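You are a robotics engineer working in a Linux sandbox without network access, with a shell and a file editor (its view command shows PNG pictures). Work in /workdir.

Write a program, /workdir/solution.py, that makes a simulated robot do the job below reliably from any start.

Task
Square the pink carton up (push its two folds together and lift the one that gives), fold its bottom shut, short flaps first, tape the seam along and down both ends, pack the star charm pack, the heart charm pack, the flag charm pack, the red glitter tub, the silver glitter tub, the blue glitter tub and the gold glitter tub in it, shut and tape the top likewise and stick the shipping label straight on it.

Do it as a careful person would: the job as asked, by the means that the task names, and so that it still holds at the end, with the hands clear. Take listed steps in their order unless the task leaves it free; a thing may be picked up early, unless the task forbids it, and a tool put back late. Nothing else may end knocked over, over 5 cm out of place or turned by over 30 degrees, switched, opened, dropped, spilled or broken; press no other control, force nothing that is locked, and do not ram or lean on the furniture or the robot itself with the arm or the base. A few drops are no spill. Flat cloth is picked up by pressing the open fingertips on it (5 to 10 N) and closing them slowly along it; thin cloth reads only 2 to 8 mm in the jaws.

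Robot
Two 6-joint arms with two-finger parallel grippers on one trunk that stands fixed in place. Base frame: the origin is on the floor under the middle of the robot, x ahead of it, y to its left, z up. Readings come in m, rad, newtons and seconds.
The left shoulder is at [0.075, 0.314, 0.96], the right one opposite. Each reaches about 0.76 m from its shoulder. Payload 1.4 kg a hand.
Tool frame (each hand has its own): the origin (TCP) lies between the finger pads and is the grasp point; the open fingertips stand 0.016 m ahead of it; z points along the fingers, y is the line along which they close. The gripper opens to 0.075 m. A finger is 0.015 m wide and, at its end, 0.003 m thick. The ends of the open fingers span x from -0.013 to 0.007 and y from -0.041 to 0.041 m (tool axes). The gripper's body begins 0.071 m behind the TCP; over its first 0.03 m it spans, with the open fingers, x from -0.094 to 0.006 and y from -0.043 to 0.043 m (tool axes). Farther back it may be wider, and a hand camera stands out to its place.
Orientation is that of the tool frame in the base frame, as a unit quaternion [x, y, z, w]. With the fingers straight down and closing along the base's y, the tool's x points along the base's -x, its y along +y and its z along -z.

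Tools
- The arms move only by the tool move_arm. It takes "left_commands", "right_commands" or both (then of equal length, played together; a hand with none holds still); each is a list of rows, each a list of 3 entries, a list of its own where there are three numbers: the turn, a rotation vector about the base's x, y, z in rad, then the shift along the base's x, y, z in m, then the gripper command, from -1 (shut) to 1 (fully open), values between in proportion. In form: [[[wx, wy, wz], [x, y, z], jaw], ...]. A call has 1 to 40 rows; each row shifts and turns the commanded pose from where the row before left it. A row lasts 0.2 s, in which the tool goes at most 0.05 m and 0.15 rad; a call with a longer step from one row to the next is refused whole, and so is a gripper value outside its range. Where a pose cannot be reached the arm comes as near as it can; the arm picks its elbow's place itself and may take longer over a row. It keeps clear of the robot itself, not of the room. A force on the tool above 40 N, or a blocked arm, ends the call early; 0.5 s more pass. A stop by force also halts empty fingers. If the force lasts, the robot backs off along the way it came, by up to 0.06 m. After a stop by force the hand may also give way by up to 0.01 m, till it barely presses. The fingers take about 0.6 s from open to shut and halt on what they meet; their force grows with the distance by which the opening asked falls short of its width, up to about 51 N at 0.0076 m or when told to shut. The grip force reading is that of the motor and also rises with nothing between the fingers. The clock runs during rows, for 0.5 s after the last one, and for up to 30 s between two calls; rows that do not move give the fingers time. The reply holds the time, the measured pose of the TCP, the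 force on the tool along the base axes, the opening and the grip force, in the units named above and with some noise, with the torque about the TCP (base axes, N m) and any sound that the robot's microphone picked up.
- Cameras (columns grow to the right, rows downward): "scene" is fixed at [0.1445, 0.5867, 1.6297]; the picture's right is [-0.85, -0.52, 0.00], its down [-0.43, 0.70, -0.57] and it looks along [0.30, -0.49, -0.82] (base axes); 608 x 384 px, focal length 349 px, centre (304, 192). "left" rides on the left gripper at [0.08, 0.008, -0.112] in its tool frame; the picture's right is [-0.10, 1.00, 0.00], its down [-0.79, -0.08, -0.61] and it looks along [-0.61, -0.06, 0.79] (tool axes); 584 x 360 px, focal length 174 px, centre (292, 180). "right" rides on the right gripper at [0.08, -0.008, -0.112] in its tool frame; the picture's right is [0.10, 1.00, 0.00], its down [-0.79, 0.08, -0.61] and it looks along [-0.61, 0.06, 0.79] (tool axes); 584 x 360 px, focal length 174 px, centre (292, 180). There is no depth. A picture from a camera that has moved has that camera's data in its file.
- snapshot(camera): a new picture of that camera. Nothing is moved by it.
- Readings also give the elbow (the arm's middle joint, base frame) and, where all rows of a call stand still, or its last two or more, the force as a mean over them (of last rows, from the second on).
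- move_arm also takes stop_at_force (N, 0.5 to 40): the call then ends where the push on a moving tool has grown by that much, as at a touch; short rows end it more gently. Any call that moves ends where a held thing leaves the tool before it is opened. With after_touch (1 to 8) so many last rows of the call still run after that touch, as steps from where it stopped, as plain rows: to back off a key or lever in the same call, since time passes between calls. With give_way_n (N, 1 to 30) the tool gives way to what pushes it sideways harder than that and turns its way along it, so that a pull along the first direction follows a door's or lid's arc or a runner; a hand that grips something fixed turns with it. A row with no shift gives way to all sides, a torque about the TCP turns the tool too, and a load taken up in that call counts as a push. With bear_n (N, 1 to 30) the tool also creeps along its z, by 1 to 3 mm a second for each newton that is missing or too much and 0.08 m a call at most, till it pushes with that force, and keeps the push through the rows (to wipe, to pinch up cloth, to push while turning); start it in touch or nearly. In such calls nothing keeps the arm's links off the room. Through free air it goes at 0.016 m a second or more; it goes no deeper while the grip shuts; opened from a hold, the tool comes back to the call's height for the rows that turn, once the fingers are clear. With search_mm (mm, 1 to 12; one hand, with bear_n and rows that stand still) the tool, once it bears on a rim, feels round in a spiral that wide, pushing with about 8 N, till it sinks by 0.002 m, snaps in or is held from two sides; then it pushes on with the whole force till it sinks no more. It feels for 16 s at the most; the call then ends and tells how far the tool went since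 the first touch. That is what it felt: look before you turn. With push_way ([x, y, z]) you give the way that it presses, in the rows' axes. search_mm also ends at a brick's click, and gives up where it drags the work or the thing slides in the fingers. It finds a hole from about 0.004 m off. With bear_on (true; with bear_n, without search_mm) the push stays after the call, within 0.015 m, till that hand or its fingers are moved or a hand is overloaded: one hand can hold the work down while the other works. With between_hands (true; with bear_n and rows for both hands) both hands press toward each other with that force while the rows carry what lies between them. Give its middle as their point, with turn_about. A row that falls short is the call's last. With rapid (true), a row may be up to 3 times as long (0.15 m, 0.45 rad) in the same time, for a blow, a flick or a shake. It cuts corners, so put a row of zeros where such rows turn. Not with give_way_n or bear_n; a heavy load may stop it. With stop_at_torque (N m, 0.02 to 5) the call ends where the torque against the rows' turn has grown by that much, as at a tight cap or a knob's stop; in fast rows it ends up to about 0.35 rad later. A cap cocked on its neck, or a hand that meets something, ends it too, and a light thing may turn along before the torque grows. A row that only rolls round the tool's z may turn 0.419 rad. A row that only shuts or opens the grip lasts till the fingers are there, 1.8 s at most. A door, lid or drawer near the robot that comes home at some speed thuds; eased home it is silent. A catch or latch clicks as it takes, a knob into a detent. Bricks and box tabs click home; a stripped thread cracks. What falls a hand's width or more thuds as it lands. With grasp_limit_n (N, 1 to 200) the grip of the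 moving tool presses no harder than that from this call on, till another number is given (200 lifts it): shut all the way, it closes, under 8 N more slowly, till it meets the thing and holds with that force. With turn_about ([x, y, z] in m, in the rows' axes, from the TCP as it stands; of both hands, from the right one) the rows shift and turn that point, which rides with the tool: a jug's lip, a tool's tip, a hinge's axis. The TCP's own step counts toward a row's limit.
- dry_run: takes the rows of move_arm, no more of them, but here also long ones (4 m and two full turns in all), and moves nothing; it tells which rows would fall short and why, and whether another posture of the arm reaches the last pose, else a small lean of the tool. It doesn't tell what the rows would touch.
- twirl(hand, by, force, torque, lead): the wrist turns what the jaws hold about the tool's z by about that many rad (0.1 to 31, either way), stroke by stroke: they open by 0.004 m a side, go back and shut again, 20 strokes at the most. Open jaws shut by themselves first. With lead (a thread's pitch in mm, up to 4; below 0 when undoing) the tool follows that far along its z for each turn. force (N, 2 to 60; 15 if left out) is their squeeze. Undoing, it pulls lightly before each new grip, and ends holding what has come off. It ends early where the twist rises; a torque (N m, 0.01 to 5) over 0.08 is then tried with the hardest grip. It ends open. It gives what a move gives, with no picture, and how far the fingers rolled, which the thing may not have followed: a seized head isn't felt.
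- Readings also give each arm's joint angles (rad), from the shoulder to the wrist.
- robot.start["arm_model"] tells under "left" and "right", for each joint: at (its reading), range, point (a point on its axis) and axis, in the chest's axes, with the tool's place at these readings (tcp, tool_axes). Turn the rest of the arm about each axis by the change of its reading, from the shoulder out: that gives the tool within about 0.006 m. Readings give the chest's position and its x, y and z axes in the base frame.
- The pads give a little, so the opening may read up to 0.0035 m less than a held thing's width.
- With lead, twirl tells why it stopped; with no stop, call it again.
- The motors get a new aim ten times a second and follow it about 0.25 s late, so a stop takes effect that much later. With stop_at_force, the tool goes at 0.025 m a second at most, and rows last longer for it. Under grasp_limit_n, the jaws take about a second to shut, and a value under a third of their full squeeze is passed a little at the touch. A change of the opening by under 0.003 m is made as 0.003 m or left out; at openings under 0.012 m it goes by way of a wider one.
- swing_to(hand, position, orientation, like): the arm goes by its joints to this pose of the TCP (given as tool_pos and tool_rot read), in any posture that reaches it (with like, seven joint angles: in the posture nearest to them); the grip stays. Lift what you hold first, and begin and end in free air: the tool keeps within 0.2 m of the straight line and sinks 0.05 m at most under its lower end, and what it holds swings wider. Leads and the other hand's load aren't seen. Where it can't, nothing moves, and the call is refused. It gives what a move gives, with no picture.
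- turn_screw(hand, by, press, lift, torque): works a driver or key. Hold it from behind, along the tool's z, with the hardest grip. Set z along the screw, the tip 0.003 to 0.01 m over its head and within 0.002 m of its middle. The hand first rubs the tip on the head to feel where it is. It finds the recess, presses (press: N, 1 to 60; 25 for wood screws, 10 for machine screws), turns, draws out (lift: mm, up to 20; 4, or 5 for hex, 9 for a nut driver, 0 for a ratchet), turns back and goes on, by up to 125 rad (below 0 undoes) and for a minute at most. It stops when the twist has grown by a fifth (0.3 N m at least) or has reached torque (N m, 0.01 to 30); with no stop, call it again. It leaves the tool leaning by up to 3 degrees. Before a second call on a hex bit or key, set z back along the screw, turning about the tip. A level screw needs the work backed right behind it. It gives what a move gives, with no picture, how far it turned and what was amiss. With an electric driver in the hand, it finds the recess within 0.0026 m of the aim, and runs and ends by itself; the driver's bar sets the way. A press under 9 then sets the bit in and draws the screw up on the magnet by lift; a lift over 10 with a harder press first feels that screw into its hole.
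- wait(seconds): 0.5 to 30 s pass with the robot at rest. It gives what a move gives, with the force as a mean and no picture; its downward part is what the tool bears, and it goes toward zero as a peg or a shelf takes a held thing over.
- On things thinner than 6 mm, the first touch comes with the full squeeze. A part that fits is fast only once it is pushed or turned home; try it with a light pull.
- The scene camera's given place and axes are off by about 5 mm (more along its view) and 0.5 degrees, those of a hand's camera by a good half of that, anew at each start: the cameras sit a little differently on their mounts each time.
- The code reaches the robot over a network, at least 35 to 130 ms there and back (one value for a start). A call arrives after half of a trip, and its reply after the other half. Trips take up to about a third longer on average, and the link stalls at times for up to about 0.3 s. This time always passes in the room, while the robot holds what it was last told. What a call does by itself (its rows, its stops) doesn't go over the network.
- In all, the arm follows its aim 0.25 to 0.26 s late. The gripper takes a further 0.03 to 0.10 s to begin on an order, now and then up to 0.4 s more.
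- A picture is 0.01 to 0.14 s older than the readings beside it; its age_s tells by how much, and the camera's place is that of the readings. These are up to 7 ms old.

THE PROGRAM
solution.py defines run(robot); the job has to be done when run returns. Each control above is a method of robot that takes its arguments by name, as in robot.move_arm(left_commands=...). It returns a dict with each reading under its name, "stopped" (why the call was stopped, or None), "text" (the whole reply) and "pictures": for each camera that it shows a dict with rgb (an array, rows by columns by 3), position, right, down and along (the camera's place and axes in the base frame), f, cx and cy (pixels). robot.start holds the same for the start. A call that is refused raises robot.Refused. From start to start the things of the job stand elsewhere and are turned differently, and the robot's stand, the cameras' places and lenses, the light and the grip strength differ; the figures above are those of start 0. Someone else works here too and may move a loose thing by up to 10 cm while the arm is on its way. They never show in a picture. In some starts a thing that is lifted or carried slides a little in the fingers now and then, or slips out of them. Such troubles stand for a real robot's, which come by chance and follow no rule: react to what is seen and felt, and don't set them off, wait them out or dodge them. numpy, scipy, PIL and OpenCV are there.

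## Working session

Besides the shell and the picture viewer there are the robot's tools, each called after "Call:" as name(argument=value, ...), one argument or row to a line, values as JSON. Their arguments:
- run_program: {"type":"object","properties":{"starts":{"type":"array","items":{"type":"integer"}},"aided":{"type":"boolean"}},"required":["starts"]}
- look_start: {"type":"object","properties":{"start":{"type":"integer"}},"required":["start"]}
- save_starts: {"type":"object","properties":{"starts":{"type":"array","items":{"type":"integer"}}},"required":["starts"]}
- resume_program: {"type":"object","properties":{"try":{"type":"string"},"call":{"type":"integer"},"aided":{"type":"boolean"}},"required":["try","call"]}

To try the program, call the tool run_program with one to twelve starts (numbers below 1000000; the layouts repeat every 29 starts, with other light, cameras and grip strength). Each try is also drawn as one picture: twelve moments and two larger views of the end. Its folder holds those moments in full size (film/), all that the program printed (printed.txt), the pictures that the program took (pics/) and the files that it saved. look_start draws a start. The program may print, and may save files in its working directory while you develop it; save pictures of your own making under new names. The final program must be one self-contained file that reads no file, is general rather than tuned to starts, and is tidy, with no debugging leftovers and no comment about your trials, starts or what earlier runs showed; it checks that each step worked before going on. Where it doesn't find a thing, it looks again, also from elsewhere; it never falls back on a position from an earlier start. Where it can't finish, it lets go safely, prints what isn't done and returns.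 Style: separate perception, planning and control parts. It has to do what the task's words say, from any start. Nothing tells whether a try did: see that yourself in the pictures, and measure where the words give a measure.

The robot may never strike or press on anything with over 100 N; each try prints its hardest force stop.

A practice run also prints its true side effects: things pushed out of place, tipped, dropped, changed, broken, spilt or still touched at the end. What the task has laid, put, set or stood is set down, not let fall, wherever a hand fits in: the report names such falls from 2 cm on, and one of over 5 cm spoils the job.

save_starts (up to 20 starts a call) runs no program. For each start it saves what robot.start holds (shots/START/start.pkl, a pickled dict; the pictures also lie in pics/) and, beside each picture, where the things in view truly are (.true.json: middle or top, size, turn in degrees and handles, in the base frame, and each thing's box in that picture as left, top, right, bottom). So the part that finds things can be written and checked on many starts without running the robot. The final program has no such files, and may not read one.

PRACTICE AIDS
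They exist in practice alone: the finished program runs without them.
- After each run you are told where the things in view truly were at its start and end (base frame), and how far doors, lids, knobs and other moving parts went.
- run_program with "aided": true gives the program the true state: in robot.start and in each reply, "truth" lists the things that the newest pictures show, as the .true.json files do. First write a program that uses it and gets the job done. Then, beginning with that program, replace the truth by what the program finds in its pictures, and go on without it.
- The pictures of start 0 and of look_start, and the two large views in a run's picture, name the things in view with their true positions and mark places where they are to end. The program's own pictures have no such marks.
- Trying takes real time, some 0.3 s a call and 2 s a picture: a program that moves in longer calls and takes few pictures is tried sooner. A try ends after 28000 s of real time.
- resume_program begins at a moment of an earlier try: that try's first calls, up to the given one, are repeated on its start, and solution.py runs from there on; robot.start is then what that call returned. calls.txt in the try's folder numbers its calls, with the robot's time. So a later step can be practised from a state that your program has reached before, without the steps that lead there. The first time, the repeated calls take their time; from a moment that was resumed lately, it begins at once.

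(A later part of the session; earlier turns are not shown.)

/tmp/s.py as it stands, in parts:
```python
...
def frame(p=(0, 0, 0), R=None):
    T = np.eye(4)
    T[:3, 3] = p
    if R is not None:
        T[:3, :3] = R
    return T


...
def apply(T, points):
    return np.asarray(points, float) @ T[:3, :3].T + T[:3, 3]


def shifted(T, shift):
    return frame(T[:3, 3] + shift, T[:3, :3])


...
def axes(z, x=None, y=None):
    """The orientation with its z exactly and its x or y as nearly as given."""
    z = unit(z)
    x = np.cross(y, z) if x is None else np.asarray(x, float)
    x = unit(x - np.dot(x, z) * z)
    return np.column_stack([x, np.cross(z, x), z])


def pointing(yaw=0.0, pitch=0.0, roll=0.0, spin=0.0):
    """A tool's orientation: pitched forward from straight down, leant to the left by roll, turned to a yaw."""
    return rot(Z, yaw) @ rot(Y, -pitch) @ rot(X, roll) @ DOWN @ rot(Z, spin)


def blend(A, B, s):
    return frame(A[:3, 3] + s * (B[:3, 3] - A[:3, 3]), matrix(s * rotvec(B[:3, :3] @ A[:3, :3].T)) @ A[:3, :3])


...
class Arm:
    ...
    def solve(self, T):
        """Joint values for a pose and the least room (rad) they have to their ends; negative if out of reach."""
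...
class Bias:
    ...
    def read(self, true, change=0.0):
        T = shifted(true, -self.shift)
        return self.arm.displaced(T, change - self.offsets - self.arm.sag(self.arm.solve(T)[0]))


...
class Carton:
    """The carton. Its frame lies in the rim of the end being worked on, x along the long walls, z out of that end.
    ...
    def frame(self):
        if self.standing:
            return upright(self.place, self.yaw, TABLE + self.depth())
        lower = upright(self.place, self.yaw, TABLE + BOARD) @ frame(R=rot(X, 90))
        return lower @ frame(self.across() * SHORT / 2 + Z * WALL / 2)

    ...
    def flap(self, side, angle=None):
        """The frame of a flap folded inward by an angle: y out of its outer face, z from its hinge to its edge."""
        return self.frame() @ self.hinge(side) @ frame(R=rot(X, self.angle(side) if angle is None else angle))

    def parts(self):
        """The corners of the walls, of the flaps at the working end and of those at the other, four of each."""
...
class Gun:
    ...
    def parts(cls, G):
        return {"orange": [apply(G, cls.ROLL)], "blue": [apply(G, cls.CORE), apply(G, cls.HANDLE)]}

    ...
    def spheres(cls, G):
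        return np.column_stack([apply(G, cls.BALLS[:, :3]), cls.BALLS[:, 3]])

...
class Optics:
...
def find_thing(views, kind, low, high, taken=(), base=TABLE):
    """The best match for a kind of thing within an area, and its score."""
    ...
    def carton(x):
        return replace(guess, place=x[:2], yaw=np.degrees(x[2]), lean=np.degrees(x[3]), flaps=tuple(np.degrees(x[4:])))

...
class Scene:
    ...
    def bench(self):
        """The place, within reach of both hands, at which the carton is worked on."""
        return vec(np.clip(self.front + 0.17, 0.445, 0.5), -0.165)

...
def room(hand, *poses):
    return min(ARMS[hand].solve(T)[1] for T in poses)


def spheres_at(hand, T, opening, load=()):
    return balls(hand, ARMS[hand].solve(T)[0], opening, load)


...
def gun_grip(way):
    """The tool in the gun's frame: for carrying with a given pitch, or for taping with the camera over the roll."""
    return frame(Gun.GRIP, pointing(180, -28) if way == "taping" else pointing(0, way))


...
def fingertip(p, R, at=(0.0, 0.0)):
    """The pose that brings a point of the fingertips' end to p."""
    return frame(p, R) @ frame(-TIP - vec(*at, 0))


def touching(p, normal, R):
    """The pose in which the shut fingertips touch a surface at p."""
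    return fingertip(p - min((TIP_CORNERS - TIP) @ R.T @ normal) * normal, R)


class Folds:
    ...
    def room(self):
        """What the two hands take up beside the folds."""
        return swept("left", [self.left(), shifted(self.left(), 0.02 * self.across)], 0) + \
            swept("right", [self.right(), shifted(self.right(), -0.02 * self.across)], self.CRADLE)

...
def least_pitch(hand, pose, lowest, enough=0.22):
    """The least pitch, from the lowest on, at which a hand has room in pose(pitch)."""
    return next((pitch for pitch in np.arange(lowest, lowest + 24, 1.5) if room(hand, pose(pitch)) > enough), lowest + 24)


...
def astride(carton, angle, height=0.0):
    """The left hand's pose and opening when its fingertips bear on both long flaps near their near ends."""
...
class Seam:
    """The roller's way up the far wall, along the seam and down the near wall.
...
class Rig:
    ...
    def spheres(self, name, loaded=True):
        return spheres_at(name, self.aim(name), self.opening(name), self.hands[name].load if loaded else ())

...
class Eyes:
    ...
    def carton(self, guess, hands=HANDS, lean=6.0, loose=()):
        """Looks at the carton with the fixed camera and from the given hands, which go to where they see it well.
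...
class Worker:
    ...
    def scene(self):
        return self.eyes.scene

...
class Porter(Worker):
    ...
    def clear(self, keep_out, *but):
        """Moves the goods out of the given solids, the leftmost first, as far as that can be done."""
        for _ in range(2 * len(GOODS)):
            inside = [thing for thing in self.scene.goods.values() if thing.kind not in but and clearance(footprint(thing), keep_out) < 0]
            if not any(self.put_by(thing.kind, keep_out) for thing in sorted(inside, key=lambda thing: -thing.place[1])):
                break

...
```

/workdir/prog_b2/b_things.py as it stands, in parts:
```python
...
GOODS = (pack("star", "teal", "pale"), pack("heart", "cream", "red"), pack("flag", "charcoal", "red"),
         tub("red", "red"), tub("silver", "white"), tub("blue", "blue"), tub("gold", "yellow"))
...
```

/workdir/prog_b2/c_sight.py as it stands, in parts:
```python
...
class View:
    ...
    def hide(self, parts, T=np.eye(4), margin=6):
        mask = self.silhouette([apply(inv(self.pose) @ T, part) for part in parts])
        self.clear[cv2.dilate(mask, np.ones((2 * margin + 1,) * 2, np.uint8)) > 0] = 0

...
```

```bash
cd /workdir; cat > rw.py <<'E'
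import sys; sys.path.insert(0,'/workdir/prog')
from z_job import *
np.set_printoptions(precision=2,suppress=True,linewidth=200)
def fg(carton, angle, off=0.0, lean=66):
    F, along = carton.flap("left", angle), carton.frame()[:3, 0]
    z = sin(lean) * along - cos(lean) * F[:3, 2]
    return frame(apply(F, (0.05 + off) * Z) - (0.088 + 0.3 * off) * along, axes(z, x=-along))
def wedge(carton,h,across=-0.025,lean=22,tilt=27):
    R=rot(Y,tilt)@axes(vec(0, sin(lean), -cos(lean)), x=-Y)
    s=-np.sign(R[0,1])
    return carton.frame()@fingertip((-0.058,across,h),R,(0,s*0.0375))
for floored in (False,True):
  for x in (0.44,0.5,0.53):
    for yaw in (-88,-78,-65,-45):
        c=Carton(vec(x,-0.165),yaw,floored=floored)
        print(floored,x,yaw,'left',[np.array([room('left',fg(c,a,o,l)) for a,o in ((0,0.06),(0,0),(45,0),(70,0),(36,0.06))]) for l in (66,52)],'right',np.array([room('right',wedge(c,h)) for h in (0.12,0.04,-0.007)]),
          'apart %.3f'%min(np.min(np.linalg.norm(A[:,None,:3]-B[None,:,:3],axis=2)-A[:,None,3]-B[None,:,3]) for A,B in [(spheres_at('left',fg(c,a),0.004),spheres_at('right',wedge(c,h),0.075)) for a in (0,45) for h in (0.05,-0.007)]))
print(ARMS['left'].solve(fg(Carton(vec(0.5,-0.165),-85),70))[0],ARMS['left'].solve(fg(Carton(vec(0.5,-0.165),-85),0))[0])
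E
python3 rw.py
```

```text
False 0.44 -88 left [array([0.6 , 0.63, 0.96, 0.54, 0.91]), array([-0.18,  0.29,  1.01,  0.65,  1.1 ])] right [0.58 0.9  1.04] apart 0.039
False 0.44 -78 left [array([0.76, 0.78, 0.96, 0.48, 1.02]), array([0.59, 0.79, 1.12, 0.64, 1.2 ])] right [0.49 0.8  0.99] apart 0.039
False 0.44 -65 left [array([1.01, 1.03, 0.91, 0.48, 0.96]), array([0.98, 1.12, 1.1 , 0.7 , 1.19])] right [0.32 0.64 0.82] apart 0.039
False 0.44 -45 left [array([1.11, 1.02, 0.97, 0.6 , 1.01]), array([1.14, 1.32, 0.85, 0.56, 0.9 ])] right [0.   0.34 0.51] apart 0.039
False 0.5 -88 left [array([-0.25, -0.11,  0.89,  0.66,  0.84]), array([-0.59, -0.43,  0.97,  0.72,  1.05])] right [0.51 0.83 1.01] apart 0.039
False 0.5 -78 left [array([0.59, 0.74, 1.06, 0.59, 1.08]), array([-0.23, -0.04,  1.09,  0.73,  1.19])] right [0.39 0.72 0.89] apart 0.039
False 0.5 -65 left [array([0.95, 0.97, 0.99, 0.56, 1.14]), array([0.6 , 0.76, 1.23, 0.76, 1.34])] right [0.19 0.53 0.71] apart 0.039
False 0.5 -45 left [array([1.31, 1.24, 1.02, 0.65, 1.13]), array([1.03, 1.14, 0.95, 0.68, 1.  ])] right [-0.13  0.17  0.35] apart 0.039
False 0.53 -88 left [array([-0.47, -0.33,  0.86,  0.72,  0.81]), array([-0.82, -0.66,  0.95,  0.71,  1.02])] right [0.44 0.78 0.95] apart 0.039
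False 0.53 -78 left [array([0.18, 0.44, 1.08, 0.65, 1.04]), array([-0.44, -0.3 ,  1.07,  0.77,  1.16])] right [0.31 0.65 0.83] apart 0.039
False 0.53 -65 left [array([0.87, 0.94, 1.03, 0.61, 1.25]), array([0.25, 0.49, 1.21, 0.8 , 1.23])] right [0.04 0.45 0.63] apart 0.039
False 0.53 -45 left [array([1.28, 1.34, 1.05, 0.68, 1.19]), array([0.88, 0.99, 0.99, 0.73, 1.05])] right [-0.33  0.    0.23] apart 0.039
True 0.44 -88 left [array([0.6 , 0.63, 0.8 , 0.3 , 0.91]), array([0.49, 0.64, 1.01, 0.4 , 1.1 ])] right [0.88 0.98 0.9 ] apart 0.039
True 0.44 -78 left [array([0.76, 0.78, 0.69, 0.23, 0.88]), array([0.92, 0.94, 0.97, 0.39, 1.03])] right [0.78 1.05 0.97] apart 0.039
True 0.44 -65 left [array([1.01, 1.03, 0.63, 0.22, 0.81]), array([1.12, 1.13, 0.98, 0.45, 1.01])] right [0.62 0.92 1.  ] apart 0.039
True 0.44 -45 left [array([0.92, 0.9 , 0.71, 0.37, 0.91]), array([1.2 , 1.15, 0.85, 0.56, 0.9 ])] right [0.31 0.61 0.77] apart 0.039
True 0.5 -88 left [array([0.27, 0.42, 0.89, 0.45, 0.84]), array([-0.34, -0.24,  0.97,  0.54,  1.05])] right [0.81 1.1  1.17] apart 0.039
True 0.5 -78 left [array([0.71, 0.74, 0.82, 0.37, 1.05]), array([0.39, 0.52, 1.08, 0.51, 1.19])] right [0.7  0.99 1.08] apart 0.039
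True 0.5 -65 left [array([0.95, 0.97, 0.73, 0.34, 0.97]), array([0.92, 0.97, 1.06, 0.54, 1.2 ])] right [0.51 0.8  0.96] apart 0.039
True 0.5 -45 left [array([1.13, 1.06, 0.77, 0.43, 1.02]), array([1.29, 1.32, 0.95, 0.68, 1.  ])] right [0.14 0.45 0.6 ] apart 0.039
True 0.53 -88 left [array([-0.25, -0.18,  0.86,  0.54,  0.81]), array([-0.56, -0.47,  0.95,  0.61,  1.03])] right [0.75 1.04 1.16] apart 0.039
True 0.53 -78 left [array([0.61, 0.67, 0.9 , 0.45, 1.04]), array([-0.18, -0.12,  1.07,  0.57,  1.17])] right [0.63 0.92 1.08] apart 0.039
True 0.53 -65 left [array([0.93, 0.94, 0.8 , 0.4 , 1.01]), array([0.7 , 0.76, 1.11, 0.59, 1.31])] right [0.43 0.72 0.87] apart 0.039
True 0.53 -45 left [array([1.25, 1.11, 0.81, 0.48, 1.04]), array([1.15, 1.18, 0.99, 0.73, 1.05])] right [-0.04  0.33  0.49] apart 0.039
[ 0.62  0.67  1.96 -0.9   1.11 -1.32] [ 0.45  1.02  0.7   0.58  0.66 -0.6 ]
```

```bash
cd /workdir; grep -B7 -A3 "TROUBLE.*steady" runs/059_start7/printed.txt runs/059_start22/printed.txt -h | cut -c1-230; cat > rs.py <<'E'
import sys; sys.path.insert(0,'/workdir/prog')
from z_job import *
np.set_printoptions(precision=0,suppress=True,linewidth=200)
def dist(A,B):
    D=np.linalg.norm(A[:,None,:3]-B[None,:,:3],axis=2)-A[:,None,3]-B[None,:,3]; i,j=np.unravel_index(D.argmin(),D.shape); return D.min(),i,j
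def st(carton,height=0,p=(-0.025,0.055),yaw=-43,spin=-47,low=47):
    def pose(pitch): return carton.frame() @ touching(vec(*p, BOARD / 2 + height), Z, pointing(yaw, pitch, 0, spin))
    return pose(least_pitch("left", pose, low))
held=gun_grip('taping')
S=[(0.05,Seam.TOP,68,0),(0.04,Seam.TOP,68,0),(0.03,Seam.TOP,68,0),*Seam.RUN,Seam.UNDER,Seam.CUT[1]]
for c in (Carton(vec(0.45,-0.177),-35),Carton(vec(0.5,-0.177),-42),Carton(vec(0.45,-0.177),-35,floored=True),Carton(vec(0.5,-0.177),-42,floored=True)):
    seam=Seam(c); R=[spheres_at('right',seam.gun(s)@held,0.03) for s in S]; G=[Gun.spheres(seam.gun(s)) for s in S]
    print(c.place,c.yaw,c.floored)
    for name,T,w in [('astride',astride(c,90)[0],0.04),('astride+',astride(c,90,0.02)[0],0.04),('st+',st(c,0.025),0),('st',st(c),0),('st y-55',st(c,0.025,yaw=-55),0),('st y-55 0',st(c,yaw=-55),0),('st y-65',st(c,0.025,yaw=-65),0),('st p55',st(c,0.025,low=55),0),('st sp-30',st(c,0.025,spin=-30),0),('st sp-65',st(c,0.025,spin=-65),0),('st x-45',st(c,0.025,p=(-0.045,0.055)),0),('st x0',st(c,0.025,p=(0,0.055)),0)]:
        L=spheres_at('left',T,w); print(f'  {name:10}','room %.2f'%room('left',T),np.array([1e3*dist(L,r)[0] for r in R]),dist(L,R[2])[1:],'gun',np.array([1e3*dist(L,g)[0] for g in G]))
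E
python3 rs.py | sed 's/np.int64//g'
```

```text
[396] lay_strip:109 r(516,-186,1128) e(1,-1,-4) F(5,0,0) w22 G(2,1,-3) R(89,-1,8) dG(0,0,1) Rt(90,-2,10) | C(501,-79,866) y146 t90 bbf=90 bw=92 fbf=90 rbf=90 rw=88
      ! {'heard': 'rip'}
[398] lay_strip:110 r(489,-167,1126) e(2,-1,-1) F(4,0,3) w22 G(2,2,-3) R(63,1,7) dG(1,0,2) Rt(66,1,10) | C(501,-79,866) y146 t90 bbf=90 bw=92 fbf=90 rbf=90 rw=88
      ! {'heard': 'rip'}
[399] lay_strip:110 r(458,-144,1125) e(1,0,0) F(4,0,3) w22 G(2,1,-2) R(30,1,7) dG(1,0,1) Rt(33,1,10) | C(501,-79,866) y146 t90 bbf=90 bw=92 fbf=90 rbf=90 rw=88
      ! {'left hand out of reach, approached as far as the arm can': 'row 2 (row 2: the arm would meet the other arm; short by 0.008 m and 0.017 rad)'}

## TROUBLE call 353 t=400 tape the bottom: the arm was stopped: left hand out of reach, approached as far as the arm can ['tape:130', 'lay_strip:111', 'go_on:31', 'steady:83', 'move:130']
[400] steady:83 l(400,-111,950) e(0,0,0) F(-4,3,-2) w39 G(2,1,-3) R(30,1,7) dG(1,0,2) Rt(34,1,11) | C(501,-79,866) y146 t90 bbf=90 bw=92 fbf=90 rbf=90 rw=88
      ! {'stopped': 'stopped in row 2 (left hand): the arm was blocked (arm near the other arm); the commanded pose is now the measured one', 'stopped in row 2 (left hand)': 'the

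## TROUBLE call 355 t=402 tape the bottom: the arm was stopped: stopped in row 2 (left hand): the arm was blocked (arm near the other arm); the commanded pose is n ['tape:130', 'lay_strip:111', 'go_on:31', 'steady:83', 'move:130']
[402] steady:83 l(400,-110,950) e(0,0,0) F(1,-3,2) w0 G(0,1,-6) R(26,-1,5) dG(1,1,2) Rt(34,1,11) | C(501,-79,866) y146 t90 bbf=90 bw=92 fbf=90 rbf=90 rw=88
      ! {'left hand out of reach, approached as far as the arm can': 'row 1 (row 1: the arm would meet the other arm; short by 0.006 m and 0.017 rad)'}

## TROUBLE call 357 t=402 tape the bottom: the arm was stopped: left hand out of reach, approached as far as the arm can ['tape:130', 'lay_strip:111', 'go_on:31', 'steady:83', 'move:130']
[402] steady:83 l(399,-110,950) e(0,0,0) F(1,-1,-1) w0 G(0,1,-6) R(26,-1,5) dG(1,1,2) Rt(34,1,11) | C(501,-79,866) y146 t90 bbf=90 bw=92 fbf=90 rbf=90 rw=88
      ! {'left hand out of reach, approached as far as the arm can': 'row 1 (row 1: the arm would meet the other arm; short by 0.007 m and 0.017 rad)'}

## TROUBLE call 359 t=403 tape the bottom: the arm was stopped: left hand out of reach, approached as far as the arm can ['tape:130', 'lay_strip:111', 'go_on:31', 'steady:83', 'move:130']
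[403] steady:83 l(399,-110,950) e(0,0,0) F(0,-1,0) w0 G(0,1,-6) R(26,-1,5) dG(1,1,2) Rt(34,1,11) | C(501,-79,866) y146 t90 bbf=90 bw=92 fbf=90 rbf=90 rw=88
Trying again: the arm was stopped: left hand out of reach, approached as far as the arm can.
[405] back_off:45 l(393,-103,1018) e(4,-3,2) F(-3,4,-3) w0 r(440,-160,1180) e(0,0,1) F(-3,1,-8) w22 G(4,-1,-2) R(22,-22,62) dG(0,0,1) Rt(21,-23,63) | C(501,-79,866) y146 t90 bbf=90 fbf=90 lbf=90 rbf=90 rw=88
--
[475] lay_strip:109 r(506,-172,1129) e(-3,2,-3) F(4,0,2) w22 G(1,1,-3) R(82,0,8) dG(2,0,1) Rt(85,1,10) | C(493,-72,866) y148 t90 bbf=90 bw=92 fbf=90 rbf=90 rw=88
      ! {'heard': 'rip'}
[477] lay_strip:110 r(483,-155,1127) e(1,-1,-1) F(4,-1,3) w22 G(2,2,-3) R(63,-1,7) dG(0,0,1) Rt(64,-3,10) | C(493,-72,866) y148 t90 bbf=90 bw=92 fbf=90 rbf=90 rw=88
      ! {'heard': 'rip'}
[478] lay_strip:110 r(452,-133,1126) e(0,0,0) F(4,0,3) w22 G(2,1,-3) R(32,1,7) dG(1,0,1) Rt(34,1,10) | C(493,-72,866) y148 t90 bbf=90 bw=92 fbf=90 rbf=90 rw=88
      ! {'left hand out of reach, approached as far as the arm can': 'row 3 (row 3: the arm would meet the other arm; short by 0.015 m and 0.122 rad)'}

## TROUBLE call 436 t=480 tape the bottom: the arm was stopped: left hand out of reach, approached as far as the arm can ['tape:130', 'lay_strip:111', 'go_on:31', 'steady:83', 'move:130']
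[480] steady:83 l(391,-100,956) e(0,0,0) F(1,-4,2) w0 G(2,2,-3) R(32,1,7) dG(1,0,1) Rt(34,0,10) | C(493,-72,866) y148 t90 bbf=90 bw=92 fbf=90 rbf=90 rw=88
[482] steady:83 l(471,-69,962) e(6,5,1) F(-7,4,-2) w0 G(1,2,-3) R(32,1,7) dG(0,0,1) Rt(36,0,10) | C(493,-72,866) y148 t90 bbf=90 bw=92 fbf=90 rbf=90 rw=88
[484] steady:85 l(458,-71,927) e(-8,3,-8) F(2,1,19) w0 G(2,2,-3) R(32,1,7) dG(1,0,1) Rt(34,0,10) | C(492,-73,866) y148 t90 bbf=90 bw=92 fbf=90 rbf=90 rw=88
--
[1042] lay_strip:109 r(569,-197,1059) e(-3,3,-2) F(5,0,2) w22 G(2,2,-2) R(81,3,9) dG(0,-1,1) Rt(83,-1,10) | C(557,-105,792) y-37 t90 btf=90 bw=91 ftf=90 ltf=90 lw=89 rtf=90 rw=89
      ! {'heard': 'rip'}
[1043] lay_strip:110 r(548,-180,1057) e(3,-1,-1) F(6,-1,2) w22 G(1,3,-2) R(66,3,8) dG(0,-1,1) Rt(70,-1,10) | C(557,-105,792) y-37 t90 btf=90 bw=91 ftf=90 ltf=90 lw=89 rtf=90 rw=89
      ! {'heard': 'rip'}
[1044] lay_strip:110 r(517,-159,1056) e(2,-2,1) F(6,0,0) w22 G(1,2,-1) R(33,2,9) dG(1,-1,1) Rt(36,-2,9) | C(557,-105,792) y-37 t90 btf=90 bw=91 ftf=90 ltf=90 lw=89 rtf=90 rw=89
      ! {'left hand out of reach, approached as far as the arm can': 'row 2 (row 2: the arm would meet the other arm; short by 0.007 m and 0.017 rad)'}

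## TROUBLE call 927 t=1046 tape the top: the arm was stopped: left hand out of reach, approached as far as the arm can ['tape:130', 'lay_strip:111', 'go_on:31', 'steady:83', 'move:130']
[1046] steady:83 l(451,-124,872) e(0,0,0) F(1,-1,-1) w39 G(1,3,-2) R(32,2,9) dG(1,-1,1) Rt(37,-2,11) | C(557,-105,792) y-37 t90 btf=90 bw=91 ftf=90 ltf=90 lw=89 rtf=90 rw=89
      ! {'stopped': 'stopped in row 1 (left hand): the arm was blocked (arm near the other arm); the commanded pose is now the measured one', 'stopped in row 1 (left hand)': 'the

## TROUBLE call 929 t=1046 tape the top: the arm was stopped: stopped in row 1 (left hand): the arm was blocked (arm near the other arm); the commanded pose is n ['tape:130', 'lay_strip:111', 'go_on:31', 'steady:83', 'move:130']
[1046] steady:83 l(451,-124,873) e(0,0,0) F(3,-4,2) w0 G(-2,2,-4) R(29,-2,6) dG(1,0,2) Rt(37,-2,11) | C(557,-105,792) y-37 t90 btf=90 bw=91 ftf=90 ltf=90 lw=89 rtf=90 rw=89
      ! {'left hand out of reach, approached as far as the arm can': 'row 1 (row 1: the arm would meet the other arm; short by 0.008 m and 0.017 rad)'}

## TROUBLE call 931 t=1047 tape the top: the arm was stopped: left hand out of reach, approached as far as the arm can ['tape:130', 'lay_strip:111', 'go_on:31', 'steady:83', 'move:130']
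[1047] steady:83 l(451,-124,874) e(0,0,0) F(4,-4,0) w0 G(-2,2,-3) R(29,-2,6) dG(1,0,2) Rt(36,-2,9) | C(557,-105,792) y-37 t90 btf=90 bw=91 ftf=90 ltf=90 lw=89 rtf=90 rw=89
      ! {'left hand out of reach, approached as far as the arm can': 'row 1 (row 1: the arm would meet the other arm; short by 0.009 m and 0.017 rad)'}

## TROUBLE call 933 t=1048 tape the top: the arm was stopped: left hand out of reach, approached as far as the arm can ['tape:130', 'lay_strip:111', 'go_on:31', 'steady:83', 'move:130']
[1048] steady:83 l(451,-124,874) e(0,0,0) F(2,-3,-1) w0 G(-2,2,-3) R(29,-2,6) dG(1,0,2) Rt(36,-2,9) | C(557,-105,792) y-37 t90 btf=90 bw=91 ftf=90 ltf=90 lw=89 rtf=90 rw=89
Trying again: the arm was stopped: left hand out of reach, approached as far as the arm can.
[1050] back_off:45 l(443,-116,937) e(2,-2,-2) F(0,-1,-2) w0 r(500,-175,1108) e(1,0,-2) F(0,0,-8) w22 G(2,0,-1) R(24,-22,60) dG(1,-1,1) Rt(26,-25,60) | C(557,-105,792) y-37 t90 btf=90 bw=91 ftf=90 ltf=90 lw=89 rtf=90 rw=89
[ 0. -0.] -35 False
  astride    room 0.87 [ 63.  57.  51.  -5. -40.   1.  14.  31.  -1.] ((1), (8)) gun [ 51.  41.  32. -18. -62. -91. -59. -64. -53.]
  astride+   room 0.79 [ 48.  41.  35. -16. -49.   6.  25.  30. -12.] ((1), (8)) gun [ 51.  42.  32. -18. -60. -80. -53. -59. -36.]
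  st+        room 0.63 [ 64.  63.  63.  66.  87.  86. 101. 102.  70.] ((0), (8)) gun [45. 39. 33. 14.  1. 15. 28. 21. 27.]
  st         room 0.73 [ 80.  79.  79.  85.  91.  96. 102. 109.  81.] ((0), (8)) gun [45. 39. 33. 14.  8. 21. 40. 29. 22.]
  st y-55    room 0.29 [ 64.  64.  64.  75.  97. 109. 107. 114. 100.] ((0), (8)) gun [41. 35. 29. 13. 11. 26. 49. 52. 40.]
  st y-55 0  room 0.37 [ 77.  77.  78.  91. 102. 104. 103. 110. 109.] ((0), (8)) gun [38. 32. 26. 11. 16. 30. 52. 57. 32.]
  st y-65    room 0.30 [ 83.  83.  83.  94. 116. 124. 124. 125. 129.] ((0), (8)) gun [56. 51. 44. 26. 21. 37. 60. 76. 49.]
  st p55     room 0.90 [ 78.  76.  75.  75.  91.  99. 111. 111.  80.] ((0), (8)) gun [59. 52. 44. 23. 10. 19. 39. 30. 30.]
  st sp-30   room 0.64 [ 48.  45.  44.  52.  81.  97. 103. 111.  94.] ((0), (8)) gun [41. 33. 26. -2. -3.  8. 30. 44. 23.]
  st sp-65   room 0.67 [88. 87. 84. 73. 65. 63. 82. 84. 45.] ((2), (8)) gun [58. 51. 43. 22.  8. 16.  3. -2. 11.]
  st x-45    room 0.81 [69. 66. 64. 64. 76. 80. 90. 91. 64.] ((0), (8)) gun [59. 52. 45. 19.  3.  6. 25. 22. 21.]
  st x0      room 0.32 [ 64.  65.  68.  74.  90.  97.  99. 108.  77.] ((0), (8)) gun [30. 25. 21.  9.  5. 30. 28. 25. 21.]
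[ 0. -0.] -42 False
  astride    room 0.63 [ 63.  57.  51.  -5. -40. -23. -15. -11. -18.] ((1), (8)) gun [ 51.  41.  32. -18. -62. -91. -59. -64. -53.]
  astride+   room 0.53 [ 48.  41.  35. -16. -49. -18. -16.  -8. -16.] ((1), (8)) gun [ 51.  42.  32. -18. -60. -80. -53. -59. -36.]
  st+        room 0.25 [85. 82. 81. 81. 94. 87. 79. 75. 86.] ((0), (8)) gun [60. 52. 45. 25. 15. 21. 40. 35. 29.]
  st         room 0.22 [94. 92. 91. 95. 91. 81. 73. 72. 88.] ((0), (8)) gun [59. 51. 43. 24. 18. 27. 43. 43. 23.]
  st y-55    room -0.11 [106. 104. 103. 105. 116. 102.  94.  88. 104.] ((0), (8)) gun [61. 53. 46. 27. 20. 35. 58. 67. 44.]
  st y-55 0  room 0.15 [120. 118. 117. 118. 118. 102.  94.  89. 104.] ((0), (8)) gun [60. 52. 45. 26. 20. 36. 56. 71. 43.]
  st y-65    room -0.52 [115. 111. 107.  93. 106. 103.  95.  89. 100.] ((0), (8)) gun [94. 85. 76. 48. 17.  5. 16. 31. 12.]
  st p55     room 0.29 [86. 83. 82. 81. 95. 87. 80. 76. 87.] ((0), (8)) gun [60. 52. 45. 25. 16. 22. 40. 36. 29.]
  st sp-30   room 0.23 [67. 64. 61. 61. 88. 79. 73. 70. 87.] ((0), (8)) gun [60. 52. 45. 17. 10. 14. 32. 42. 22.]
  st sp-65   room 0.25 [106. 105. 103.  87.  91.  81.  84.  80.  61.] ((2), (8)) gun [60. 52. 44. 25. 20. 30. 23. 11. 18.]
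  st x-45    room 0.24 [80. 77. 74. 72. 80. 84. 77. 72. 72.] ((0), (8)) gun [71. 64. 57. 29. 11. 11. 26. 30. 22.]
  st x0      room 0.25 [93. 92. 92. 94. 99. 89. 79. 79. 95.] ((0), (8)) gun [42. 35. 30. 19. 24. 37. 50. 43. 32.]
[ 0. -0.] -35 True
  astride    room 1.07 [ 63.  57.  51.  -5. -40.   1.  26.  44.  -1.] ((1), (8)) gun [ 51.  41.  32. -18. -62. -91. -59. -64. -53.]
  astride+   room 1.03 [ 48.  41.  35. -16. -49.   6.  35.  30. -12.] ((1), (8)) gun [ 51.  42.  32. -18. -60. -80. -53. -59. -36.]
  st+        room 0.87 [ 64.  63.  63.  66.  87.  86. 101. 102.  70.] ((0), (8)) gun [45. 39. 33. 14.  1. 15. 28. 21. 27.]
  st         room 0.91 [ 80.  79.  79.  85.  91. 101. 110. 114.  81.] ((0), (8)) gun [45. 39. 33. 14.  8. 21. 40. 29. 22.]
  st y-55    room 0.57 [ 61.  61.  62.  73.  96. 113. 121. 130.  98.] ((0), (8)) gun [38. 32. 26. 10.  9. 25. 49. 50. 40.]
  st y-55 0  room 0.64 [ 77.  77.  78.  91. 105. 111. 115. 126. 109.] ((0), (8)) gun [38. 32. 26. 11. 16. 30. 52. 57. 32.]
  st y-65    room 0.23 [ 63.  64.  65.  80. 106. 117. 119. 125. 125.] ((0), (8)) gun [37. 31. 26. 12. 19. 36. 59. 72. 48.]
  st p55     room 0.94 [ 78.  76.  75.  75.  91.  99. 111. 111.  80.] ((0), (8)) gun [59. 52. 44. 23. 10. 19. 39. 30. 30.]
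  st sp-30   room 0.88 [ 48.  45.  44.  52.  81. 105. 113. 124.  94.] ((0), (8)) gun [41. 33. 26. -2. -3.  8. 30. 44. 23.]
  st sp-65   room 0.88 [88. 87. 84. 73. 65. 63. 82. 84. 45.] ((2), (8)) gun [58. 51. 43. 22.  8. 16.  3. -2. 11.]
  st x-45    room 1.02 [69. 66. 64. 64. 76. 80. 90. 91. 64.] ((0), (8)) gun [59. 52. 45. 19.  3.  6. 25. 22. 21.]
  st x0      room 0.64 [ 64.  65.  68.  74.  90.  97. 115. 119.  77.] ((0), (8)) gun [30. 25. 21.  9.  5. 30. 28. 25. 21.]
[ 0. -0.] -42 True
  astride    room 0.87 [ 63.  57.  51.  -5. -40. -17. -10.   5. -16.] ((1), (8)) gun [ 51.  41.  32. -18. -62. -91. -59. -64. -53.]
  astride+   room 0.82 [ 48.  41.  35. -16. -49. -15.  -4.  12. -12.] ((1), (8)) gun [ 51.  42.  32. -18. -60. -80. -53. -59. -36.]
  st+        room 0.30 [74. 72. 72. 73. 90. 82. 76. 77. 77.] ((0), (8)) gun [57. 51. 44. 22.  8. 18. 38. 28. 30.]
  st         room 0.23 [84. 83. 83. 88. 84. 78. 71. 70. 84.] ((0), (8)) gun [51. 45. 39. 19. 12. 22. 42. 34. 22.]
  st y-55    room 0.27 [103. 101. 100. 104. 114. 104.  91.  89. 109.] ((0), (8)) gun [60. 53. 45. 26. 21. 37. 59. 67. 45.]
  st y-55 0  room 0.25 [114. 112. 112. 114. 112. 100.  91.  87. 107.] ((0), (8)) gun [60. 52. 44. 25. 20. 36. 56. 70. 41.]
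  st y-65    room -0.40 [108. 104. 101.  94. 108. 103.  96.  92. 106.] ((0), (8)) gun [84. 75. 67. 40. 14. 12. 27. 45. 19.]
  st p55     room 0.40 [78. 76. 75. 75. 91. 84. 80. 81. 80.] ((0), (8)) gun [59. 52. 44. 23. 10. 19. 39. 30. 30.]
  st sp-30   room 0.30 [56. 53. 51. 55. 84. 75. 72. 72. 83.] ((0), (8)) gun [50. 42. 35.  6.  2. 10. 30. 43. 22.]
  st sp-65   room 0.28 [97. 96. 93. 79. 78. 71. 80. 80. 53.] ((2), (8)) gun [59. 51. 44. 25. 15. 26. 13.  4. 14.]
  st x-45    room 0.33 [69. 66. 64. 64. 76. 78. 75. 75. 64.] ((0), (8)) gun [59. 52. 45. 19.  3.  6. 25. 22. 21.]
  st x0      room 0.24 [83. 83. 83. 87. 94. 87. 78. 76. 92.] ((0), (8)) gun [41. 35. 29. 18. 17. 34. 45. 40. 28.]
```

```bash
cd /workdir; cat > rs2.py <<'E'
exec(open('rs.py').read().split('held=')[0])
held=gun_grip('taping')
for c in (Carton(vec(0.45,-0.177),-35),Carton(vec(0.5,-0.177),-42)):
  for along in (0.033,0.045):
    R=spheres_at('right',Seam(c).gun((along,Seam.TOP,68,0))@held,0.022); F=c.frame()[:3,:3]; A=astride(c,90)[0]
    for name,way in [('now',[astride(c,90,0.02)[0]]),('back',[shifted(A,F@vec(-0.02,0,0.012))]),('back left',[shifted(A,F@vec(-0.015,0.015,0.012))]),('two',[shifted(A,F@vec(-0.015,0.005,0.012)),shifted(A,F@vec(-0.005,0.06,0.022))]),('left',[shifted(A,F@vec(-0.01,0.005,0.01)),shifted(blend(A,st(c,0.025),0.5),F@vec(-0.015,0.02,0.005))])]:
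        P=[A,*way,st(c,0.025)]; d=[[1e3*dist(spheres_at('left',blend(a,b,s),0.04),R)[0] for s in (0.25,0.5,0.75,1)] for a,b in zip(P,P[1:])]
        print(c.yaw,along,f'{name:10}',np.ravel(d),'room %.2f'%room('left',*P))
E
python3 rs2.py
```

```text
-35 0.033 now        [52. 48. 44. 40. 33. 27. 40. 64.] room 0.63
-35 0.033 back       [56. 57. 58. 60. 48. 35. 42. 64.] room 0.63
-35 0.033 back left  [56. 57. 58. 59. 44. 37. 45. 64.] room 0.63
-35 0.033 two        [56. 56. 56. 57. 57. 54. 50. 49. 42. 43. 51. 64.] room 0.63
-35 0.033 left       [55. 55. 55. 55. 54. 46. 44. 47. 47. 50. 56. 64.] room 0.63
-35 0.045 now        [59. 55. 52. 48. 41. 33. 43. 65.] room 0.63
-35 0.045 back       [64. 65. 67. 69. 56. 43. 46. 65.] room 0.63
-35 0.045 back left  [64. 64. 66. 67. 53. 43. 48. 65.] room 0.63
-35 0.045 two        [63. 64. 64. 65. 65. 63. 60. 58. 50. 48. 54. 65.] room 0.63
-35 0.045 left       [63. 63. 63. 63. 62. 55. 52. 54. 53. 54. 58. 65.] room 0.63
-42 0.033 now        [52. 48. 44. 40. 36. 36. 54. 83.] room 0.25
-42 0.033 back       [56. 57. 58. 60. 50. 44. 57. 83.] room 0.25
-42 0.033 back left  [56. 57. 58. 59. 48. 46. 59. 83.] room 0.25
-42 0.033 two        [56. 56. 56. 57. 57. 54. 50. 49. 47. 53. 66. 83.] room 0.25
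-42 0.033 left       [55. 55. 55. 55. 55. 50. 50. 57. 60. 66. 73. 83.] room 0.25
-42 0.045 now        [59. 55. 52. 48. 44. 43. 59. 85.] room 0.25
-42 0.045 back       [64. 65. 67. 69. 59. 52. 62. 85.] room 0.25
-42 0.045 back left  [64. 64. 66. 67. 56. 53. 64. 85.] room 0.25
-42 0.045 two        [63. 64. 64. 65. 65. 63. 60. 58. 54. 59. 70. 85.] room 0.25
-42 0.045 left       [63. 63. 63. 63. 64. 58. 59. 64. 66. 70. 77. 85.] room 0.25
```

```bash
cd /workdir; grep -n "class Plan" -A62 prog/c_sight.py | grep -v '^[0-9]*-$' | cut -d- -f2- | head -75; cat > stray.py <<'E'
import sys,glob,pickle,time; sys.path.insert(0,'/workdir/prog')
from z_job import *
def load(f):
    v=pickle.load(open(f,'rb')); v.rgb=v.rgb.astype(np.float32); v.clear=v.clear.astype(np.float32); return v
T=[];F=[];t0=time.process_time();n=0
for s in sys.argv[1:]:
    d=f'runs/059_start{s}'; scene=pickle.load(open(sorted(glob.glob(d+'/ck_03*'))[0],'rb'))['scene']
    for f in sorted(glob.glob(d+'/fit*.pkl'))[1:]:
        k=int(f[-7:-4]); V=[load(f'{d}/v{k:03d}.pkl')]
        if not any(w in V[0].step for w in('square','stand','bottom','lay the')): continue
        for j in (1,2):
            if glob.glob(f'{d}/v{k+j:03d}.pkl') and not glob.glob(f'{d}/fit{k+j:03d}.pkl'): V.append(load(f'{d}/v{k+j:03d}.pkl'))
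        c=pickle.load(open(f,'rb'))[2]; tr={}
        for v in V: tr.update(v.truth); v.hide(c.parts(),margin=2)
        b=scene.bench(); out=[]
        for kind in GOODS:
            if kind.name not in tr: continue
            p=np.array(tr[kind.name]['centre'][:2]); others=[np.array(tr[o.name]['centre'][:2]) for o in GOODS if o!=kind and o.name in tr]
            if p[1]<0.1:
                th,sc=find_thing(V,kind,p-0.02,p+0.02,others); T.append(sc); out.append(f'{kind.name[:4]}@{p[0]:.2f},{p[1]:.2f}={sc:.2f}'); n+=1
            if p[1]<0.12:
                th,sc=find_thing(V,kind,b+[-0.17,0.0],b+[0.17,0.18],others+[p]); n+=1; F.append(sc)
                if sc>0.5: out.append(f'FALSE {kind.name[:4]} {sc:.2f} {np.round(th.place,2)}')
        print(s,k,V[0].step[:22],[v.camera[0] for v in V],' '.join(out))
print('true',np.percentile(T,[0,5,25,50]).round(2),'false',np.percentile(F,[50,90,99,100]).round(2),(time.process_time()-t0)/n)
E
OMP_NUM_THREADS=1 timeout 500 python3 stray.py 24 0 7 19 2>&1 | cut -c1-220 | awk 'NR<=16 || /FALSE/ || /^true/' | head -50
```

```text
125:class Plan:
    """What several views show at one height, seen from straight above, and how much of each colour is where."""
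    def __init__(self, views, low, high, height, step):
        self.points, self.step = grid(low, high, height, step), step
        total, weights = np.full(self.points.shape, 1e-6), np.full(self.points.shape[:2], 1e-6)
        for view in views:
            rgb, seen = view.lookup(self.points)
            ray = view.pose[:3, 3] - self.points
            weight = seen * (ray[..., 2].clip(0) / (ray * ray).sum(2)) ** 3
            total += rgb * (weight / view.table_grey())[..., None]
            weights += weight
        self.seen, self.rgb = weights > 0.002, np.float32(total / weights[..., None])
        log = np.log(self.rgb + 0.03)
        red, blue, light = log[..., 0] - log[..., 1], log[..., 2] - log[..., 1], self.rgb.mean(2)
        around = cv2.medianBlur(np.uint8(100 * light.clip(0.75, 1.2)), 2 * round(0.05 / step) + 1) / 100
        light, tint = light / around, np.hypot(red, blue)
        slopes = [cv2.Sobel(cv2.GaussianBlur(np.log(self.rgb + 0.15), (0, 0), 0.001 / step), -1, *way) / (8 * step)
                  for way in ((1, 0), (0, 1))]
        self.layers = {
            "edge": ramp(np.linalg.norm(np.dstack(slopes), axis=2), 20, 120),
            "teal": ramp(red, -0.1, -0.3) * ramp(abs(blue), 0.35, 0.2) * ramp(light, 0.3, 0.5),
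            "red": ramp(red, 0.25, 0.6) * ramp(abs(blue), 0.6, 0.35) * ramp(self.rgb[..., 0], 0.4, 0.6),
            "blue": ramp(blue, 0.1, 0.3) * ramp(red, -0.05, -0.2) * ramp(self.rgb[..., 2], 0.25, 0.4),
            "yellow": ramp(blue, -0.15, -0.45) * ramp(red, 0.4, 0.28) * ramp(light, 0.6, 0.85),
            "orange": ramp(blue, -0.3, -0.6) * ramp(red, 0.25, 0.4),
            "cream": ramp(blue, -0.03, -0.09) * ramp(tint, 0.45, 0.3) * ramp(light, 0.95, 1.15),
            "white": ramp(tint, 0.3, 0.15) * ramp(light, 1.0, 1.25),
            "pale": ramp(light, 0.9, 1.2),
            "charcoal": ramp(light, 0.9, 0.6) * ramp(light, 0.1, 0.22) * ramp(red, 0.7, 0.4),
            "wood": ramp(red - blue, 0.25, 0.45) * ramp(blue, -0.1, -0.2),
            "table": ramp(tint, 0.22, 0.14) * ramp(red - blue, 0.09, 0.04) * ramp(light, 0.45, 0.6)}
    def layer(self, name):
        values = 1 - self.layers[name[4:]] if name.startswith("not ") else self.layers[name]
        return np.float32(values * self.seen)
    def match(self, zones, shape, yaws, taken=()):
        """The place and yaw at which rings of given colours fit best, and the score, from 0 to 1.
        A zone is (inner size, outer size, colour); shape(u, v) is the size of the ring that a point lies on.
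        """
        span = np.arange(-round(0.065 / self.step), round(0.065 / self.step) + 1) * self.step
        x, y = np.meshgrid(span, span, indexing="ij")
        free = np.ones(self.seen.shape, bool)
        for place in taken:
            free &= np.linalg.norm(self.points[..., :2] - place, axis=2) > 0.033
        scores = []
        for yaw in yaws:
            size, score = shape(x * cos(yaw) + y * sin(yaw), y * cos(yaw) - x * sin(yaw)), free * 1.0
            for inner, outer, colour in zones:
                ring = np.float32(ramp(size, inner - self.step / 2, inner + self.step / 2) *
                                  ramp(size, outer + self.step / 2, outer - self.step / 2))
                share = cv2.filter2D(self.layer(colour), -1, ring / ring.sum(), borderType=cv2.BORDER_CONSTANT)
                score = score * share.clip(0) ** (1 / len(zones))
            scores.append(score)
        k, row, column = np.unravel_index(np.argmax(scores), np.shape(scores))
        return self.points[row, column, :2], yaws[k], scores[k][row, column]
def outline(view, parts, spacing=6.0):
    """Points on the joint outline of convex parts in the camera's frame: the two corners that each lies between,
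    its share of the way from the first to the second, and the outward normal in the picture."""
24 31 square the carton up ['s', 'l', 'r'] silv@0.52,0.05=0.94 FALSE silv 0.63 [ 0.54 -0.08] blue@0.57,0.09=0.91 gold@0.56,-0.07=0.79
24 34 square the carton up ['s', 'l', 'r'] silv@0.52,0.05=0.58 blue@0.57,0.09=0.67 gold@0.56,-0.06=0.32 FALSE gold 0.61 [ 0.32 -0.14]
24 37 stand it bottom up ['s', 'r'] silv@0.52,0.05=0.87 blue@0.57,0.09=0.55 gold@0.56,-0.06=0.00
24 39 stand it bottom up ['s', 'l', 'r'] silv@0.52,0.05=0.47 blue@0.57,0.09=0.00 gold@0.60,-0.05=0.61 FALSE gold 0.56 [ 0.33 -0.06]
24 42 stand it bottom up ['s', 'l', 'r'] silv@0.52,0.05=0.53 blue@0.57,0.09=0.58 gold@0.60,-0.05=0.00 FALSE gold 0.52 [ 0.33 -0.16]
24 45 stand it bottom up ['s', 'l', 'r'] silv@0.52,0.05=0.48 blue@0.57,0.09=0.00 gold@0.60,-0.05=0.70 FALSE gold 0.59 [ 0.34 -0.05]
24 48 stand it bottom up ['s', 'l', 'r'] silv@0.52,0.05=0.90 FALSE silv 0.60 [ 0.7  -0.06] blue@0.57,0.09=0.67 gold@0.60,-0.05=0.56 FALSE gold 0.53 [ 0.33 -0.16]
24 51 stand it bottom up ['s', 'l', 'r'] silv@0.52,0.05=0.50 blue@0.57,0.09=0.00 gold@0.60,-0.05=0.71 FALSE gold 0.58 [ 0.34 -0.05]
0 29 square the carton up ['s', 'l', 'r'] silv@0.43,0.08=0.78 FALSE silv 0.65 [ 0.64 -0.01]
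0 32 square the carton up ['s', 'l', 'r'] silv@0.44,0.10=0.91 FALSE silv 0.54 [ 0.32 -0.17]
0 35 stand it bottom up ['s', 'r'] silv@0.44,0.10=0.82 FALSE silv 0.54 [ 0.31 -0.14]
0 37 stand it bottom up ['s', 'l', 'r'] silv@0.44,0.10=0.89 FALSE silv 0.58 [ 0.3  -0.13]
0 40 fold the bottom's shor ['s', 'l', 'r'] silv@0.44,0.10=0.85 FALSE silv 0.51 [ 0.3  -0.13]
0 43 fold the bottom's shor ['s', 'l', 'r'] silv@0.44,0.10=0.85
0 46 fold the bottom's shor ['s', 'l', 'r'] silv@0.44,0.10=0.85 FALSE silv 0.59 [ 0.65 -0.08]
0 49 start the bottom's fir ['s', 'l'] silv@0.44,0.10=0.89 FALSE silv 0.60 [ 0.31 -0.15]
0 51 start the bottom's fir ['s', 'l', 'r'] silv@0.44,0.10=0.85 FALSE silv 0.58 [ 0.31 -0.18]
0 54 start the bottom's fir ['s', 'l', 'r'] silv@0.44,0.10=0.84 FALSE silv 0.52 [0.26 0.02]
0 60 start the bottom's fir ['s', 'l'] silv@0.44,0.10=0.90 FALSE silv 0.54 [ 0.3  -0.06]
0 65 fold the bottom's long ['s', 'l', 'r'] silv@0.44,0.10=0.88 FALSE silv 0.59 [ 0.31 -0.2 ]
0 70 tape the bottom ['s', 'l', 'r'] silv@0.44,0.10=0.90 FALSE silv 0.53 [ 0.3  -0.06]
0 73 tape the bottom ['s', 'l', 'r'] silv@0.44,0.10=0.84 FALSE silv 0.59 [ 0.31 -0.18]
0 76 lay the carton on its  ['s', 'l', 'r'] silv@0.44,0.10=0.91 FALSE silv 0.59 [ 0.3  -0.17]
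0 79 lay the carton on its  ['s', 'l', 'r'] silv@0.44,0.10=0.89 FALSE silv 0.57 [ 0.31 -0.21]
0 82 lay the carton on its  ['s', 'l', 'r'] silv@0.44,0.10=0.90 FALSE silv 0.55 [ 0.3  -0.03]
0 85 lay the carton on its  ['s', 'l', 'r'] silv@0.44,0.10=0.89 FALSE silv 0.57 [ 0.31 -0.13]
0 88 stand it upright ['s', 'r'] silv@0.44,0.10=0.64 FALSE silv 0.63 [ 0.31 -0.11]
0 90 stand it upright ['s', 'l', 'r'] silv@0.44,0.10=0.90 FALSE silv 0.64 [ 0.31 -0.1 ]
7 52 start the bottom's fir ['s', 'l'] red @0.33,-0.01=0.88 FALSE red  0.50 [ 0.65 -0.18] blue@0.32,0.06=0.88 gold@0.41,0.06=0.74
19 55 stand it bottom up ['s', 'r'] hear@0.52,0.09=0.83 gold@0.41,0.03=0.83 FALSE gold 0.53 [ 0.31 -0.14]
19 57 stand it bottom up ['s', 'l', 'r'] hear@0.52,0.09=0.83 gold@0.41,0.03=0.85 FALSE gold 0.52 [ 0.31 -0.06]
19 71 start the bottom's fir ['s', 'l', 'r'] hear@0.52,0.09=0.82 gold@0.41,0.03=0.86 FALSE gold 0.54 [ 0.3  -0.07]
19 80 tape the bottom ['s', 'l', 'r'] hear@0.52,0.09=0.84 gold@0.41,0.03=0.92 FALSE gold 0.54 [ 0.31 -0.16]
19 88 tape the bottom ['s', 'l', 'r'] hear@0.52,0.09=0.84 gold@0.41,0.03=0.93 FALSE gold 0.58 [ 0.31 -0.16]
19 94 lay the carton on its  ['s', 'l', 'r'] hear@0.52,0.09=0.83 gold@0.41,0.03=0.92 FALSE gold 0.54 [ 0.32 -0.15]
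19 100 lay the carton on its  ['s', 'l', 'r'] hear@0.52,0.09=0.84 gold@0.41,0.03=0.92 FALSE gold 0.51 [ 0.31 -0.11]
true [0.   0.13 0.78 0.84] false [0.3  0.55 0.63 0.65] 0.05343736778729281
```

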